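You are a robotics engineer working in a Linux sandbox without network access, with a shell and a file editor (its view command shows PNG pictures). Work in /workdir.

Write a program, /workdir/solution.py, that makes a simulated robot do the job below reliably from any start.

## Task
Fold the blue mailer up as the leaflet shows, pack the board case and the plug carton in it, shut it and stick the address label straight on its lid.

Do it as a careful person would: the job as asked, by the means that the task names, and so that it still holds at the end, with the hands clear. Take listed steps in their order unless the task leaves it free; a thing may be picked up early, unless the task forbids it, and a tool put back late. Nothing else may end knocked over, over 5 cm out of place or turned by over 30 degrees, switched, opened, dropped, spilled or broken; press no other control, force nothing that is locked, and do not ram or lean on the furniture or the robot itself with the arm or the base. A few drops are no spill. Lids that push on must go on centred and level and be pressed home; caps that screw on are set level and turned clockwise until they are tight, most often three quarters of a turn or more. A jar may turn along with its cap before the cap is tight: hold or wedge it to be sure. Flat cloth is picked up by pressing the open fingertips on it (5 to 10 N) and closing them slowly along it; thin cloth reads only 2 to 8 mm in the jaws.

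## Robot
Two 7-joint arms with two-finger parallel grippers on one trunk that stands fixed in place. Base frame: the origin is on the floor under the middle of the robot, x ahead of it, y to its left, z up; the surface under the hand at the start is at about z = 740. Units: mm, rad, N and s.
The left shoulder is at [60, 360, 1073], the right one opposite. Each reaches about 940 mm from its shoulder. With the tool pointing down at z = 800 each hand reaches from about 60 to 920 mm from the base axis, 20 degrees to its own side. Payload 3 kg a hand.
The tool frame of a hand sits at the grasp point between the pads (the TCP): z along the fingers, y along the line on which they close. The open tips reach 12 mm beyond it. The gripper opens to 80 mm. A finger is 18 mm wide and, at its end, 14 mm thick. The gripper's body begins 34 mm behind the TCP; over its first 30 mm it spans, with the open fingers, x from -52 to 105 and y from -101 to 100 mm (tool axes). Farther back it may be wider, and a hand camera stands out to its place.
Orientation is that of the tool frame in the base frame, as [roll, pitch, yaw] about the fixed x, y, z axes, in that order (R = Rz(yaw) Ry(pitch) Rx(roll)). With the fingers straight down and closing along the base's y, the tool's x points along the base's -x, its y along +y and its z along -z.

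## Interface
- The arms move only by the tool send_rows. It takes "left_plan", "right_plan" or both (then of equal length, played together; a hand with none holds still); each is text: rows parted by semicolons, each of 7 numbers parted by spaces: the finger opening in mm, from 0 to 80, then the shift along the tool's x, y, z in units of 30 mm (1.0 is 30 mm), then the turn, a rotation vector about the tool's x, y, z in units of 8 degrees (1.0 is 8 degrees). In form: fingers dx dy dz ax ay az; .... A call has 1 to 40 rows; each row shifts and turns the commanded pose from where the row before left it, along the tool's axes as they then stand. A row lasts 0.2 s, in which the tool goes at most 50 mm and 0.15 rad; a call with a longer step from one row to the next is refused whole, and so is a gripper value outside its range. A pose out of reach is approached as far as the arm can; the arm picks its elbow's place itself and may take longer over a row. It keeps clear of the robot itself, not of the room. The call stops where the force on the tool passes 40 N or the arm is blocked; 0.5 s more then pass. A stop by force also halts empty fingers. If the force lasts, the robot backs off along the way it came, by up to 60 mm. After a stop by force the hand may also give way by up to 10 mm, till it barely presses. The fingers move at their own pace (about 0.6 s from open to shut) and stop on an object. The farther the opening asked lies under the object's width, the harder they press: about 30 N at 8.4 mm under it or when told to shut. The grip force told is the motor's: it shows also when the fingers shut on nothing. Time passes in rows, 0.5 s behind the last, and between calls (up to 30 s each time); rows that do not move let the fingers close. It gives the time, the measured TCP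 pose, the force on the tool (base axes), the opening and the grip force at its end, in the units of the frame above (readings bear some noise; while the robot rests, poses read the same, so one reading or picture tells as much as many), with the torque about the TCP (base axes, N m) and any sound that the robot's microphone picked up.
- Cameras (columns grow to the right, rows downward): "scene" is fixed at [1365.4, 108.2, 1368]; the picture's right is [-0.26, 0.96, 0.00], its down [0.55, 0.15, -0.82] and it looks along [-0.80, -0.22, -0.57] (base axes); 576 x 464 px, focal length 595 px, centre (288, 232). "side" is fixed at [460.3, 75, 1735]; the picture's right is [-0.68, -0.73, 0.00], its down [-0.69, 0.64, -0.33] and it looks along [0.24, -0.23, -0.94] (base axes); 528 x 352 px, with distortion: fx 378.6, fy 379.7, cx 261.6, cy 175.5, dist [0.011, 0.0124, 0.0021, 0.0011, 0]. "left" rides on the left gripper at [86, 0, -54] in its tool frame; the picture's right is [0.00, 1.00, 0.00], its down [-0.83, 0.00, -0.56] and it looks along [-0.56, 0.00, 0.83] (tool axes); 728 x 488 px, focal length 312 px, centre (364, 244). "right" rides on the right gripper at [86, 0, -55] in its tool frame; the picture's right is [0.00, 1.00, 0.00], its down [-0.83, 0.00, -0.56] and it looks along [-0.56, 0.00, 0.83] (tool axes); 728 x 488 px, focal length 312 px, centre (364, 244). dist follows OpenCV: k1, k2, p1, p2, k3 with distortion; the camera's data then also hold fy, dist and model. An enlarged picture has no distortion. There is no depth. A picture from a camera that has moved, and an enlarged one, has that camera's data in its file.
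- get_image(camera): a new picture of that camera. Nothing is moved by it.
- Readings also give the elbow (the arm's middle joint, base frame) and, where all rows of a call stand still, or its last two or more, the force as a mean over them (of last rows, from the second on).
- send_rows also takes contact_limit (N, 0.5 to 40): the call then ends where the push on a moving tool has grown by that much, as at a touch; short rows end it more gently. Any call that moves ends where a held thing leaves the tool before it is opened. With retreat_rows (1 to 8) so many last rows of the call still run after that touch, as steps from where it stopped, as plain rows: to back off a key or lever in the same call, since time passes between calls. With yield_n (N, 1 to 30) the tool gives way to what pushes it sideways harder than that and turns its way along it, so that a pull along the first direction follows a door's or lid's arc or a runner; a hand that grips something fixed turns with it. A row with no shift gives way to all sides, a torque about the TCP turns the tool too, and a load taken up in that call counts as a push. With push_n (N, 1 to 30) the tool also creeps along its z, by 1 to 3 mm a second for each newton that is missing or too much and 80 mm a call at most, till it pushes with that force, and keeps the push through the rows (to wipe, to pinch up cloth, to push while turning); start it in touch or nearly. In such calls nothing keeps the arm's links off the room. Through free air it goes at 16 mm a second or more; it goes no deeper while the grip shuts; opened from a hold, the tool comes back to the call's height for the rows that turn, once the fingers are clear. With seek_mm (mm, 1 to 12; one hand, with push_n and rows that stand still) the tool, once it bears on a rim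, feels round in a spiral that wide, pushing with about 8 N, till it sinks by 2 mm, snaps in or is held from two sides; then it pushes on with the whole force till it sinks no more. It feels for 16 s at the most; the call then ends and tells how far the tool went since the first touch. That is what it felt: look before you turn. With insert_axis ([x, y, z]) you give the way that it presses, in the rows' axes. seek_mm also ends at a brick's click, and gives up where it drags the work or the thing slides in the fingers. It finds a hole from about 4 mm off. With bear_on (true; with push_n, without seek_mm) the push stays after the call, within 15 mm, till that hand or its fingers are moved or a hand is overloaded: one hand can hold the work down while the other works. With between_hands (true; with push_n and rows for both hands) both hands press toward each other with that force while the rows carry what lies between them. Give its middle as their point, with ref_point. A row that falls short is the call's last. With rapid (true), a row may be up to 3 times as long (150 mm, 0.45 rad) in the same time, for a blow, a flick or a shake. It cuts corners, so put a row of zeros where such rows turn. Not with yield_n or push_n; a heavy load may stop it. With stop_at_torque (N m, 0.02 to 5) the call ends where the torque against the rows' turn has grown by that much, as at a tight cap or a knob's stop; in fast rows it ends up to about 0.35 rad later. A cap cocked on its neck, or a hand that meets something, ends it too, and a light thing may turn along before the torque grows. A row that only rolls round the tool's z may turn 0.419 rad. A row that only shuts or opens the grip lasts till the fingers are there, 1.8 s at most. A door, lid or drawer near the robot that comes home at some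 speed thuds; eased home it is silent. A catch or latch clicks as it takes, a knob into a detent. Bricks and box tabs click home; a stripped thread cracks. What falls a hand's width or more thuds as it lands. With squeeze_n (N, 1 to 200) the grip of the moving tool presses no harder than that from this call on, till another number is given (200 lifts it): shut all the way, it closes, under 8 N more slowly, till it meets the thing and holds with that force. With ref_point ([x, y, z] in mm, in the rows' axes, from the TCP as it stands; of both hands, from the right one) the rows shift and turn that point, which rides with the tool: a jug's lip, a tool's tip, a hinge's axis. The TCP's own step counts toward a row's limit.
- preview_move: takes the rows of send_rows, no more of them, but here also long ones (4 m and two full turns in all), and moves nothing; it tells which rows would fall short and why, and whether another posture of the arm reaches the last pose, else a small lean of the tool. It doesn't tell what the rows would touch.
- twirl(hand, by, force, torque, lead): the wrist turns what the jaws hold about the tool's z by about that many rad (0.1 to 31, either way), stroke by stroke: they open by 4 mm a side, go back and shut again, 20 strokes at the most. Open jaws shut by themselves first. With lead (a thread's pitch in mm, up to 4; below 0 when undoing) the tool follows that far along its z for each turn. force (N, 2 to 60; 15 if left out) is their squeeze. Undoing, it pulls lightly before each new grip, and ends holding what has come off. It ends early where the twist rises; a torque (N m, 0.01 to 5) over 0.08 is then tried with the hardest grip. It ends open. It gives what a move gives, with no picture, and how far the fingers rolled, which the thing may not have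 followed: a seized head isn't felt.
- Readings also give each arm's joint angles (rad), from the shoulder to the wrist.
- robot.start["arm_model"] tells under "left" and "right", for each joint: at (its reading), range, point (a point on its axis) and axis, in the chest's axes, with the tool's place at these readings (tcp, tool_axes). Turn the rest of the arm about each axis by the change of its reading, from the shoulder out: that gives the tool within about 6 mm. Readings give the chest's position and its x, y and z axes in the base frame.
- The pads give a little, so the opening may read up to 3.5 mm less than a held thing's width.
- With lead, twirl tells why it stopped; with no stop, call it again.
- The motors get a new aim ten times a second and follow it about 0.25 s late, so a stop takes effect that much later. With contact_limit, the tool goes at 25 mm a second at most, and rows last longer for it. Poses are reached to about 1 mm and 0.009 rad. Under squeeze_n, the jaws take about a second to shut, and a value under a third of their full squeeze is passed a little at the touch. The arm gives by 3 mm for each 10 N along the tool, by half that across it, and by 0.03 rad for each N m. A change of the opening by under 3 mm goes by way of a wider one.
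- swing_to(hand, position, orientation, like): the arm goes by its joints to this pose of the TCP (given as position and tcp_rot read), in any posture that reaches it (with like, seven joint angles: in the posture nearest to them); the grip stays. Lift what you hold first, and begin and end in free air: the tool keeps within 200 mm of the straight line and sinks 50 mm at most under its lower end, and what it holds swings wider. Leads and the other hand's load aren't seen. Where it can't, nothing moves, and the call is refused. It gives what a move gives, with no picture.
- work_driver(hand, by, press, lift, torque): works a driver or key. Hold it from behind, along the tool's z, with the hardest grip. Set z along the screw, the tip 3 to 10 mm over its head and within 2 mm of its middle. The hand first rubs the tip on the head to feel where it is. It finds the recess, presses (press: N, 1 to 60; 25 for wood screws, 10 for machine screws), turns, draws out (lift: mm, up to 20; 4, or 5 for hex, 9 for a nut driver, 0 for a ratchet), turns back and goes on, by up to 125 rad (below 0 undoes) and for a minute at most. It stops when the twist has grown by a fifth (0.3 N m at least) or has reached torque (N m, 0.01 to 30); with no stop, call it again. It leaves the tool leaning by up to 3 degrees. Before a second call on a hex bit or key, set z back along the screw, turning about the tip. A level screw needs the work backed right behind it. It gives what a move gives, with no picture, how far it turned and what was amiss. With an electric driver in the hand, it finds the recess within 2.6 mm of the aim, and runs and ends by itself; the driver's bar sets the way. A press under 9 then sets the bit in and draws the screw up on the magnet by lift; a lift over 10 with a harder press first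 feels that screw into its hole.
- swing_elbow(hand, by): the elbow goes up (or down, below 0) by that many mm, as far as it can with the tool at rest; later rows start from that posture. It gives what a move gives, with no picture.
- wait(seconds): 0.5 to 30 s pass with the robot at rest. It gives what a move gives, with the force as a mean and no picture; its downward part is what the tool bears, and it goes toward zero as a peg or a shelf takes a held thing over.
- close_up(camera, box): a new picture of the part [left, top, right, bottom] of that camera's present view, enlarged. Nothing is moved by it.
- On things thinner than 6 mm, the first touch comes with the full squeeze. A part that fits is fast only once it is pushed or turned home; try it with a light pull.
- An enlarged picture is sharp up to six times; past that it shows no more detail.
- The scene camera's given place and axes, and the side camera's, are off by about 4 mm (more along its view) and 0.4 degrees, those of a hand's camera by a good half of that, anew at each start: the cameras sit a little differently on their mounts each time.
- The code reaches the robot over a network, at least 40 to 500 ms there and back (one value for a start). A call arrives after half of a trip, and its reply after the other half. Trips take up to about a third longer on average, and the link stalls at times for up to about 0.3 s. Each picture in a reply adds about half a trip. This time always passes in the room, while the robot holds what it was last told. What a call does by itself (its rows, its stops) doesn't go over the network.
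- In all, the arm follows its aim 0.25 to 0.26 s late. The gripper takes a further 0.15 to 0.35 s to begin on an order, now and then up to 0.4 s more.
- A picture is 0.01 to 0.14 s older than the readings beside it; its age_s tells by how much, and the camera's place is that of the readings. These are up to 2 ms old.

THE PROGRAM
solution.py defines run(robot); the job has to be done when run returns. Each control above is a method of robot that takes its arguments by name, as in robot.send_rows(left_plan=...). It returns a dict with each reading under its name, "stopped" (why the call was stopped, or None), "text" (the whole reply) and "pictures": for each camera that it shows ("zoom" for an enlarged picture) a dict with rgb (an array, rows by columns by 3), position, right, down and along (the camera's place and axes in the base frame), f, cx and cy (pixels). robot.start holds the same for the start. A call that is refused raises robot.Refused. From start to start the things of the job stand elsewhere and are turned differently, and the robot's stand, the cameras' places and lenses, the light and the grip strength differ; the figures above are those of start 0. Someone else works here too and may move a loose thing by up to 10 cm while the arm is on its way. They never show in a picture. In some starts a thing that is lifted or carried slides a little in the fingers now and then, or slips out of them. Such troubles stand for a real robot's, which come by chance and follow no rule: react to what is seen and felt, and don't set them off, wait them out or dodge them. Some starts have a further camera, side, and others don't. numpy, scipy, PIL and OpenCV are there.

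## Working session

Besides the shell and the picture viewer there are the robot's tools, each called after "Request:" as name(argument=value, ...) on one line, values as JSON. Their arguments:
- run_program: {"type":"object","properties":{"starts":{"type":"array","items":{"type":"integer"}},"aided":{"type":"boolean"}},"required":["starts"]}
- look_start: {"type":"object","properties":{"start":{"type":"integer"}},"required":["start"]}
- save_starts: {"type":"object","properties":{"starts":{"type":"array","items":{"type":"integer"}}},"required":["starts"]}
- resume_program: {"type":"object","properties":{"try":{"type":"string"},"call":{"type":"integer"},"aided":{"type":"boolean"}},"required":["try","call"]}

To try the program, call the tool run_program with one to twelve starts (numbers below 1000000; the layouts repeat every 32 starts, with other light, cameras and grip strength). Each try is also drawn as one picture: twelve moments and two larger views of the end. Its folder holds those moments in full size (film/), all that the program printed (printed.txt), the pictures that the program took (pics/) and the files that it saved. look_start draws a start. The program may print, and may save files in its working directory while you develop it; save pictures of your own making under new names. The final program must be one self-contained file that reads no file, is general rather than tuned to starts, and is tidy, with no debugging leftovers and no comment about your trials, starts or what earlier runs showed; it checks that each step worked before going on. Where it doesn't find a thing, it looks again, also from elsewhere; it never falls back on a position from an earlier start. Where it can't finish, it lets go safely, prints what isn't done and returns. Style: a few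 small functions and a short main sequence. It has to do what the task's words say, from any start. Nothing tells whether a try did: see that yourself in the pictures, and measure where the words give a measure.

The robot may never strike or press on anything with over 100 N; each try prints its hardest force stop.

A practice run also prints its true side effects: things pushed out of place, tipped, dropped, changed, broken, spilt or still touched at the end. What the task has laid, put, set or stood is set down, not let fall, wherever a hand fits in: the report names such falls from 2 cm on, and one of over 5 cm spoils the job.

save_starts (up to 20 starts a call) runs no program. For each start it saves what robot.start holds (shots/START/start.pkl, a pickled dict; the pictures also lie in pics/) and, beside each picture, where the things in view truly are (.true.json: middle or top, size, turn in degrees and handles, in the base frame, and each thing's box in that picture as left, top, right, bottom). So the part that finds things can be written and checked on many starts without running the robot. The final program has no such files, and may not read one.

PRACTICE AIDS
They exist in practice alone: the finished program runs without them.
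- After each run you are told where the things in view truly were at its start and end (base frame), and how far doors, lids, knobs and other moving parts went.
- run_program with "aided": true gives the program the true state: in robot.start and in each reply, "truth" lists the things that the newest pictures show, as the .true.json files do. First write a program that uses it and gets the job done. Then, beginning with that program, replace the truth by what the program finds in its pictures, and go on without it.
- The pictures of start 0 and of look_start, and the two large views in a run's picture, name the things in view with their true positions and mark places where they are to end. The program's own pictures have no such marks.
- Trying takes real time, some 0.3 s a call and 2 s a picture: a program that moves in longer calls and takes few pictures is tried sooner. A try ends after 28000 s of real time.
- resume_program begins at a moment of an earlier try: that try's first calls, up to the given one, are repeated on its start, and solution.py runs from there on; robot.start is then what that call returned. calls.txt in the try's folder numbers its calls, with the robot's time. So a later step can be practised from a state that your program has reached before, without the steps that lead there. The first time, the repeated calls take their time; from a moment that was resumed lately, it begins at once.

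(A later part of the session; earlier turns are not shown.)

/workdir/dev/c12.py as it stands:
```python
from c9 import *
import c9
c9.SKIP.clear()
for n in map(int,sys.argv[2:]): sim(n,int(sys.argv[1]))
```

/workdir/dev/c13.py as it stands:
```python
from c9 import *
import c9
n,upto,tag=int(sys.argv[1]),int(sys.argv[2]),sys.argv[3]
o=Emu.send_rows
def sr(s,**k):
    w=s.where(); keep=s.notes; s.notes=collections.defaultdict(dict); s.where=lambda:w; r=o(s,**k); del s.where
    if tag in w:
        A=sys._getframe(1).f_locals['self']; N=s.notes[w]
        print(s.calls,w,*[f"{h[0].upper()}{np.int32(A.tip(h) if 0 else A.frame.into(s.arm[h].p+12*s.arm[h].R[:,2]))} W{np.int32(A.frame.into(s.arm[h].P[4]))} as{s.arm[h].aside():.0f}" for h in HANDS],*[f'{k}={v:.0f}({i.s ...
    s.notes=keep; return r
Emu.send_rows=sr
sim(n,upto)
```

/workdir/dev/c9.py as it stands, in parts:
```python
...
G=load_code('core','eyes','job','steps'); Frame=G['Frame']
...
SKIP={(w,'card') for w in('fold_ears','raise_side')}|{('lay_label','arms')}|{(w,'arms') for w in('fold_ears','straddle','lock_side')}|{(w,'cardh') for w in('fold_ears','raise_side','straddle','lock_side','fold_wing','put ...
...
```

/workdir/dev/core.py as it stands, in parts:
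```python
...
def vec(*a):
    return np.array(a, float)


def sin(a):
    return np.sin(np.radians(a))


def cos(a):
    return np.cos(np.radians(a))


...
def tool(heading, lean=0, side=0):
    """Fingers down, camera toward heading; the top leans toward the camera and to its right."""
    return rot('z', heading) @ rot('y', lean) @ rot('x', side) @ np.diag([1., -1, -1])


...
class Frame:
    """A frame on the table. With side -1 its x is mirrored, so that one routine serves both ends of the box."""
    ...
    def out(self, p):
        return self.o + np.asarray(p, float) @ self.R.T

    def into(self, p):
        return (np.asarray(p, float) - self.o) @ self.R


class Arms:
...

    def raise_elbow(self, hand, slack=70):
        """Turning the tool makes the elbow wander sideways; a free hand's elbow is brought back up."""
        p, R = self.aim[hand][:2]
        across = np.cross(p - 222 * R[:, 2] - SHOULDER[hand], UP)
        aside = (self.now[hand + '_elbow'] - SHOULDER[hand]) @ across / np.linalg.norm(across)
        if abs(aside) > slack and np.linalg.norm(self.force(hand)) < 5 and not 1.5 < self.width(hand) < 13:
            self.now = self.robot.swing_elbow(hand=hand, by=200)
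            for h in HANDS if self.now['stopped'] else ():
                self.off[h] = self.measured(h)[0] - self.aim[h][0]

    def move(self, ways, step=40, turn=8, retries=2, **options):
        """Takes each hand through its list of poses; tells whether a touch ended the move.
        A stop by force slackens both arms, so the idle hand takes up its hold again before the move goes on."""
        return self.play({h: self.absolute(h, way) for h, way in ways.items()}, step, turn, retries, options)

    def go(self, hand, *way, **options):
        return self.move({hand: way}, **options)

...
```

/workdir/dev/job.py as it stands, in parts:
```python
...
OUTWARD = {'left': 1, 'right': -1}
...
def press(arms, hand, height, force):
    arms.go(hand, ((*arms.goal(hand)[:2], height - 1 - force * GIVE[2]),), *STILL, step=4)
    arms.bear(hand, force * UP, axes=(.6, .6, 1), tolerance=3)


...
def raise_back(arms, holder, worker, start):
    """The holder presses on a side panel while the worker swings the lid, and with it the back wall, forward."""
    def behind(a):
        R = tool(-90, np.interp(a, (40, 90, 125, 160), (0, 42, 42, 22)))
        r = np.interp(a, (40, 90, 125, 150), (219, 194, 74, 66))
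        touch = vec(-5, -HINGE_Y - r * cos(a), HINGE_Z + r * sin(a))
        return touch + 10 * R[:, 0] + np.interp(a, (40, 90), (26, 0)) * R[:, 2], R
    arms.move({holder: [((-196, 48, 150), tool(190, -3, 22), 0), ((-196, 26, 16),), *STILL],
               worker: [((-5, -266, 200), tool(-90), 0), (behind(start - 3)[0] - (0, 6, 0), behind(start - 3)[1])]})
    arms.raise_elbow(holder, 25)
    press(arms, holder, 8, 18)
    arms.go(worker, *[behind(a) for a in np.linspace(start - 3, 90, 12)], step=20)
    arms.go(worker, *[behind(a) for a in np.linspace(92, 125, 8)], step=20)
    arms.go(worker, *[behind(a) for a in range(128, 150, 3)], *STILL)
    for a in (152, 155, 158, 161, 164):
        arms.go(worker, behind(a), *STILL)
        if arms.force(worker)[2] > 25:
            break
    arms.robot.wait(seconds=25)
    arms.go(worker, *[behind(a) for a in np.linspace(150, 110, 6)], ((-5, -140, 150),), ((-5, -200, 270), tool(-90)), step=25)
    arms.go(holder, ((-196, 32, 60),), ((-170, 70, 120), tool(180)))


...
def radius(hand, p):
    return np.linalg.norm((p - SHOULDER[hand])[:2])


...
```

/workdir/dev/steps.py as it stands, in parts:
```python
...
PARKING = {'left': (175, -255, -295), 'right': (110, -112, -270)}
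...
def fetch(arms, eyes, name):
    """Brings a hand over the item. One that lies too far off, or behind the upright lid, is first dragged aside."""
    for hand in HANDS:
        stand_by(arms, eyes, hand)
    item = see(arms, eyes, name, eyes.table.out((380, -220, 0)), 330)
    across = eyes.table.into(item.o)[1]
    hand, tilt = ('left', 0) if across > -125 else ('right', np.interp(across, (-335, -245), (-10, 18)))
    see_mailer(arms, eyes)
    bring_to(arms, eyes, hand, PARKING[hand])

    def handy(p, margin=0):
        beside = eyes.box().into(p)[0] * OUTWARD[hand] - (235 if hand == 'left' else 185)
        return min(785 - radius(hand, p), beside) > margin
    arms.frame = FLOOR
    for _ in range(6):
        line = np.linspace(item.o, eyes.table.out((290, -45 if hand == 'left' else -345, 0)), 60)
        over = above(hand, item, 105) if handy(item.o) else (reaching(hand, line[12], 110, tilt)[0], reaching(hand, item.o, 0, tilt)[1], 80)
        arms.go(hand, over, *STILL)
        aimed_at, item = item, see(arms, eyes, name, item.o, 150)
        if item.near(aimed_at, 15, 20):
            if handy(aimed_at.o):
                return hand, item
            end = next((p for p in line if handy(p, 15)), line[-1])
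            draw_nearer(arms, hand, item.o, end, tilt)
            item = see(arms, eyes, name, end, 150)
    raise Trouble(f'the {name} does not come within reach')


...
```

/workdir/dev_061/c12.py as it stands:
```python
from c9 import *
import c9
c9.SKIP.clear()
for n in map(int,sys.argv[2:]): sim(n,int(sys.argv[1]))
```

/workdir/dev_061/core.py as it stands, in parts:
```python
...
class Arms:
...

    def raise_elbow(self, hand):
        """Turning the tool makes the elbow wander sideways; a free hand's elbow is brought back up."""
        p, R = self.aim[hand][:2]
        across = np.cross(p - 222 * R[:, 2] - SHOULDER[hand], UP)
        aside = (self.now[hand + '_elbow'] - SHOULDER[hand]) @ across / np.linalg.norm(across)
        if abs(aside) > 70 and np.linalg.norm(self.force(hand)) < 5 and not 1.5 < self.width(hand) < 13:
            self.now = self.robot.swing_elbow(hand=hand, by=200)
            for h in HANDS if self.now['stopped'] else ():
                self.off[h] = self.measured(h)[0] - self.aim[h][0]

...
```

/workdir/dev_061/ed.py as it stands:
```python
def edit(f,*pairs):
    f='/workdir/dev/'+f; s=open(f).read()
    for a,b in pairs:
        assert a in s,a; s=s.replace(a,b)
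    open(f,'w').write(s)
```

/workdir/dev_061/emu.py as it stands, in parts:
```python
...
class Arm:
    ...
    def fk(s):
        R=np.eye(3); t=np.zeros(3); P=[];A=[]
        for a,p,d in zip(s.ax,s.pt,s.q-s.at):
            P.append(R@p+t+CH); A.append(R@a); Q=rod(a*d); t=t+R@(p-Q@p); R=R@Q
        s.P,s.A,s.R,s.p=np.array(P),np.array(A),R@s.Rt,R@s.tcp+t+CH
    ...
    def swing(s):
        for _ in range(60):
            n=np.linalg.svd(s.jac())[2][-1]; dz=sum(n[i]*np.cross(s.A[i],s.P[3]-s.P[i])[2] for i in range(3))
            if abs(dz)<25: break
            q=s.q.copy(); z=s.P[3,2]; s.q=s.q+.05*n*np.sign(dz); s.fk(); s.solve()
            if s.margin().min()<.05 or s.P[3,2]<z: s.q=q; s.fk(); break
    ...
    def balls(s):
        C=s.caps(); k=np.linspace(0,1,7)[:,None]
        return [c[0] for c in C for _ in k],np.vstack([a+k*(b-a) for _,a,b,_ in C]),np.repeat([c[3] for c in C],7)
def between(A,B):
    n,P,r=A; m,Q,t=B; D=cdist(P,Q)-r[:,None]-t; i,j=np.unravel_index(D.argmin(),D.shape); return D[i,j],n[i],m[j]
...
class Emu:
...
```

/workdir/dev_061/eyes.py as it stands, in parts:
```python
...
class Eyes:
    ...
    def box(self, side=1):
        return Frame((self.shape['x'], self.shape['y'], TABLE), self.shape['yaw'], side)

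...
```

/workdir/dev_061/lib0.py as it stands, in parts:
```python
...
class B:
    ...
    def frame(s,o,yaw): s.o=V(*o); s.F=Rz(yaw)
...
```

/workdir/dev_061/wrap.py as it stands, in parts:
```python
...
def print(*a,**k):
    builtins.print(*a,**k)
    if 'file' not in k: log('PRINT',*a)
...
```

```bash
cd /workdir/dev && export OMP_NUM_THREADS=1 OPENBLAS_NUM_THREADS=1; python3 c13.py 12 3 raise_back | tr -s ' ' | head -12; cd ..; RUN=060 Q=1 ./lc 12 55 80 150 | grep raise_back
```

```text
31 raise_back<fold_back L[-195 26 16] W[-262 50 241] as-98 R[ -5 -267 74] W[ -87 -297 293] as9
33 raise_back<fold_back L[-196 26 1] W[-251 41 230] as-89 R[ -5 -267 74] W[ -87 -297 293] as9
34 raise_back<fold_back L[-196 26 1] W[-251 41 230] as-89 R[ -5 -63 188] W[ -87 -187 371] as45
35 raise_back<fold_back L[-196 26 1] W[-251 41 230] as-89 R[ -5 -21 55] W[ -79 -133 249] as89
36 raise_back<fold_back L[-196 26 1] W[-251 41 230] as-89 R[-5 -8 30] W[ -92 -100 229] as44 arms=3(wrist/wrist)
37 raise_back<fold_back L[-196 26 1] W[-251 41 230] as-89 R[-5 -6 28] W[-92 -97 227] as38 arms=-3(wrist/wrist)
38 raise_back<fold_back L[-196 26 1] W[-251 41 230] as-89 R[-5 -5 25] W[-92 -94 225] as32 arms=-9(wrist/wrist)
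39 raise_back<fold_back L[-196 26 1] W[-251 41 230] as-89 R[-5 -4 22] W[-93 -90 223] as26 arms=-14(wrist/wrist)
40 raise_back<fold_back L[-196 26 1] W[-251 41 230] as-89 R[-4 -3 19] W[-93 -88 221] as22 arms=-17(wrist/wrist)
41 raise_back<fold_back L[-196 26 1] W[-251 41 230] as-89 R[-5 -2 15] W[-92 -87 217] as22 arms=-17(wrist/wrist)
42 raise_back<fold_back L[-196 26 1] W[-251 41 230] as-89 R[ -5 -199 270] W[ -84 -237 489] as5 arms=1(wrist/wrist)
43 raise_back<fold_back L[-170 69 120] W[-244 116 338] as-2 R[ -5 -199 270] W[ -84 -237 489] as5
#55 press<raise_back t130 L[-195 18 6] g0 f[0 0 10] q[0 0 0 2 0 -0 -0] 
#58 raise_back t137 fl[-3 1 16] R[-20 -64 189] g0 f[-0 -1 1] B=85 L=8 
#59 raise_back t140 fl[-2 2 17] R[-20 -21 55] g0 f[-1 -2 1] B=126 L=4 
#60 raise_back t143 fl[0 1 16] R[-19 -7 38] g0 f[-4 -2 14] B=144 L=7 M[589,36,741]/-4/0 ebr=-15 
#61 raise_back t145 fl[0 1 16] R[-19 -5 35] g0 f[-4 -1 13] B=147 ebr=-24 
#62 raise_back t146 fl[-1 1 16] R[-19 -4 33] g0 f[-7 -2 17] B=150 L=4 ebl=-31 ebr=-31 
#63 raise_back t148 fl[-1 2 15] R[-19 -3 31] g0 f[-7 -4 19] B=152 L=0 ebl=-41 ebr=-41 
#64 raise_back t150 fl[0 2 16] R[-19 -1 27] g0 f[-4 -1 16] B=156 F=72 ebl=-56 ebr=-56 
#65 raise_back t151 fl[-1 1 16] R[-18 -0 23] g0 f[-4 1 14] B=160 F=65 L=-4 ebl=-71 ebr=-71 
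#66 raise_back wait ebr=-73
#67 raise_back t182 fl[-1 2 16] R[-20 -199 269] g0 f[1 -0 -0] q[0 0 -0 2 0 0 -1] B=98 F=70 L=0 M[589,36,742]/-4/0 ebr=-42 
#68 raise_back t183 L[-170 70 123] g0 f[-0 0 -0] q[0 0 0 2 -0 0 0] 
```

```bash
cd /workdir/dev && export OMP_NUM_THREADS=1 OPENBLAS_NUM_THREADS=1; cat > c14.py <<'EOF'
from c9 import *
import itertools
res={}
for n in (12,1,19,6,16,15):
    e=Emu(n); T=e.T; a=G['Arms'](e); a.frame=Frame((*T['blue mailer']['centre'][:2],740),T['blue mailer']['yaw']%360-180)
    e.check=lambda *a:None
    R=tool(-90,23); touch=vec(-5,-56.3-66*cos(158),8+66*sin(158)); a.go('right',((-5,-100,200),tool(-90)),(touch+10*R[:,0],R,0)); a.go('left',((-196,48,150),tool(180),0)); e.arm['left'].swing()
    q0=e.arm['left'].q.copy(); aim=a.aim['left']; cp,cR=e.arm['left'].cp.copy(),e.arm['left'].cR.copy()
    for y,lean,tilt in itertools.product((26,45),(-8,0,10),(0,12,22,32)):
        m=e.arm['left']; m.q=q0.copy(); m.fk(); m.cp,m.cR=cp.copy(),cR.copy(); a.aim['left']=aim
        a.go('left',((-200,y+20,150),tool(185,lean,tilt)),((-200,y,16),)); a.raise_elbow('left',25)
        res.setdefault((y,lean,tilt),[]).append(int(between(e.arm['left'].balls(),e.arm['right'].balls())[0]))
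for k,v in res.items(): print(k,v)
EOF
python3 c14.py
```

```text
(26, -8, 0) [-7, -7, 1, 12, 6, -12]
(26, -8, 12) [36, 36, 42, 32, 34, 22]
(26, -8, 22) [-2, -4, 10, 21, 57, 57]
(26, -8, 32) [0, 0, 14, 32, 61, 61]
(26, 0, 0) [11, 11, 17, 26, 37, 15]
(26, 0, 12) [48, 48, 55, 52, 63, 46]
(26, 0, 22) [-11, -14, 3, 23, 69, 69]
(26, 0, 32) [4, 4, 16, 33, 74, 74]
(26, 10, 0) [40, 40, 43, 49, 70, 51]
(26, 10, 12) [69, 69, 74, 63, 80, 77]
(26, 10, 22) [-14, -15, -6, 11, 85, 85]
(26, 10, 32) [21, 23, 31, 40, 90, 90]
(45, -8, 0) [8, 8, 18, 30, 13, -3]
(45, -8, 12) [39, 41, 44, 37, 45, 36]
(45, -8, 22) [3, 1, 18, 31, 60, 60]
(45, -8, 32) [16, 15, 30, 48, 67, -7]
(45, 0, 0) [25, 25, 32, 41, 45, 25]
(45, 0, 12) [55, 57, 61, 52, 67, 57]
(45, 0, 22) [-3, -6, 11, 31, 72, 72]
(45, 0, 32) [21, 21, 32, 49, 80, 80]
(45, 10, 0) [51, 51, 55, 62, 77, 60]
(45, 10, 12) [81, 81, 52, 56, 81, 81]
(45, 10, 22) [0, 0, 8, 23, 87, 87]
(45, 10, 32) [39, 40, 48, 57, 95, 95]
```

```bash
cd /workdir/dev && export OMP_NUM_THREADS=1 OPENBLAS_NUM_THREADS=1; cat > /tmp/e.py <<'EOF'
import sys; sys.path.insert(0,'/workdir/dev')
from ed import edit
edit('core.py',("def raise_elbow(self, hand, slack=70):","def raise_elbow(self, hand):"),("abs(aside) > slack and","abs(aside) > 70 and"))
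edit('job.py',("    arms.raise_elbow(holder, 25)\n",""),("((-196, 48, 150), tool(190, -3, 22), 0), ((-196, 26, 16),)","((-196, 48, 150), tool(186, 6, 10), 0), ((-196, 28, 16),)"),("press(arms, holder, 8, 18)","press(arms, holder, 6, 18)"))
EOF
python3 /tmp/e.py; python3 c12.py 3 19 3 6 4 20 13 1 29 12 15 9 31| tr -d '\n' | tr -s ' ' | sed 's/fold_front raise_front: arms=9[^ ]* table=1[^ ]*//g; s/==/\n/g'; ./em 0 1 4 5 8 10 11 12 13 20 21 22 23 24 26 28 29 | sed 's/fold_front raise_front: arms=9[^ ]* table=1[^ ]*//g; s/ t[0-9]* calls [0-9]*//; s/fold_front lift_edge: arms=[0-9]*[^ ]*//; s/roll_side-\?1 raise_side: joint=[^ ]*//g; s/#[0-9]*//g' | tr -s ' '
```

```text
 19 t175 calls 44[]  3 t173 calls 42[]  6 t174 calls 43[]  4 t169 calls 40[]  20 t169 calls 40[]  13 t175 calls 44[]  fold_back raise_back: cardh=-15(r.cam#36)
 1 t168 calls 39[]  29 t172 calls 42[]  12 t172 calls 42[]  15 t172 calls 41[] fold_front lift_edge<crease_back: arms=18(cam/wrist#18)  9 t170 calls 40[] fold_front lift_edge<crease_back: arms=34(cam/wrist#17)  31 t172 calls 41[] fold_front lift_edge<crease_back: arms=17(cam/wrist#18)  fold_back raise_back: feeder=7(l.palm#31) label=-1(l.palm#31)== 0['r', 'r'] turn_sideways slide: card=8(l.wrist) pack40 take: card=12(r.wrist)
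== 1['r', 'r'] 
== 4['r', 'l'] turn_ears_in1 fold_ears: feeder=12(r.fing) 
== 5['r', 'r'] pack40 fetch: joint=8(rq7) pack40 draw_nearer: joint=8(rq7)
== 8['r', 'r'] turn_ears_in1 fold_ears: feeder=9(r.fing) pack40 take: card=6(r.wrist)
== 10['r', 'r'] pack40 fetch: joint=5(rq7) pack40 draw_nearer: joint=5(rq7)
== 11['r', 'r'] pack40 take: card=-5(r.wrist)
== 12['r', 'r'] 
== 13['r', 'l'] fold_back raise_back: cardh=-15(r.cam) 
== 20['r', 'l'] turn_sideways slide: card=14(l.wrist) turn_sideways let_go: card=14(l.wrist) turn_ears_in1 fold_ears: feeder=11(r.fing) 
== 21['r', 'r'] pack40 fetch: joint=7(rq7) pack40 draw_nearer: joint=7(rq7)
== 22['r', 'r'] pack40 fetch: joint=12(rq7) pack40 take: card=-5(r.wrist)
== 23['r', 'r'] pack40 fetch: joint=4(rq7) pack40 draw_nearer: joint=5(rq7) pack40 take: card=3(r.wrist)
== 24['r', 'r'] fold_back raise_back: feeder=12(l.palm) label=-11(l.palm) turn_sideways slide: card=6(l.wrist) roll_side1 let_go: card=15(l.wrist)
== 26['r', 'l'] fold_front crease_back: arms=35(cam/wrist) fold_back raise_back: label=6(l.palm) 
== 28['r', 'l'] turn_ears_in1 fold_ears: feeder=10(r.fing) turn_round slide: feeder=11(r.palm)
== 29['r', 'l'] turn_ears_in1 fold_ears: feeder=11(r.fing) 
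```

```bash
cd /workdir/dev && export OMP_NUM_THREADS=1 OPENBLAS_NUM_THREADS=1; cat > /tmp/e.py <<'EOF'
import sys; sys.path.insert(0,'/workdir/dev')
from ed import edit
edit('job.py',("    arms.move({holder: [((-196, 48, 150), tool(186, 6, 10), 0)","    tilt = np.interp(radius(holder, arms.frame.out((-196, 28, 0))), (480, 550), (10, 22))\n    arms.move({holder: [((-196, 48, 150), tool(188, 3, tilt), 0)"),("press(arms, holder, 6, 18)","press(arms, holder, 4 + tilt / 5, 18)"))
edit('steps.py',("""        beside = eyes.box().into(p)[0] * OUTWARD[hand] - (235 if hand == 'left' else 185)
        return min(785 - radius(hand, p), beside) > margin
""","""        x, y, _ = eyes.box().into(p)
        return min(785 - radius(hand, p), x - 235 if hand == 'left' else -x - y / 2 - 315) > margin
"""),("(290, -45 if hand == 'left' else -345, 0)","(290, -45, 0) if hand == 'left' else (335, -350, 0)"))
EOF
python3 /tmp/e.py; ./em 0 8 11 22 23 24 26 31 16 7 2 10| sed 's/fold_front raise_front: arms=9[^ ]* table=1[^ ]*//g; s/ t[0-9]* calls [0-9]*//; s/fold_front lift_edge: arms=[-0-9]*[^ ]*//; s/roll_side-\?1 raise_side: joint=[^ ]*//g; s/#[0-9]*//g' | tr -s ' '
```

```text
== 0['r', 'r'] turn_sideways slide: card=4(l.wrist) turn_sideways let_go: card=11(l.wrist)
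== 8['r', 'r'] turn_ears_in1 fold_ears: feeder=9(r.fing) 
== 11['r', 'r'] 
== 22['r', 'r'] pack40 fetch: joint=12(rq7)
== 23['r', 'r'] pack40 fetch: joint=4(rq7) pack40 draw_nearer: joint=5(rq7)
== 24['r', 'r'] turn_sideways slide: card=3(l.wrist) turn_sideways let_go: card=13(l.wrist) roll_side1 let_go: card=14(l.wrist)
== 26['r', 'l'] fold_front crease_back: arms=35(cam/wrist) 
== 31['r', 'r'] turn_sideways slide: card=8(l.wrist) turn_sideways let_go: card=13(l.wrist) turn_ears_in1 fold_ears: feeder=11(r.fing) roll_side1 let_go: card=10(l.wrist) pack40 fetch: joint=6(rq7) pack40 draw_nearer: joint=7(rq7) shut_lid crease_flap: arms=29(wrist/wrist)
== 16['r', 'l'] fold_front crease_back: arms=26(cam/wrist) fold_back raise_back: label=9(l.palm) roll_side1 let_go: card=12(l.wrist) shut_lid crease_flap: arms=11(wrist/wrist)
== 7['r', 'l'] 
== 2['r', 'l'] 
== 10['r', 'r'] pack40 fetch: joint=6(rq7) pack40 draw_nearer: joint=5(rq7)
```

```bash
cd /workdir && ./mk dbg
```

```text
(no output)
```

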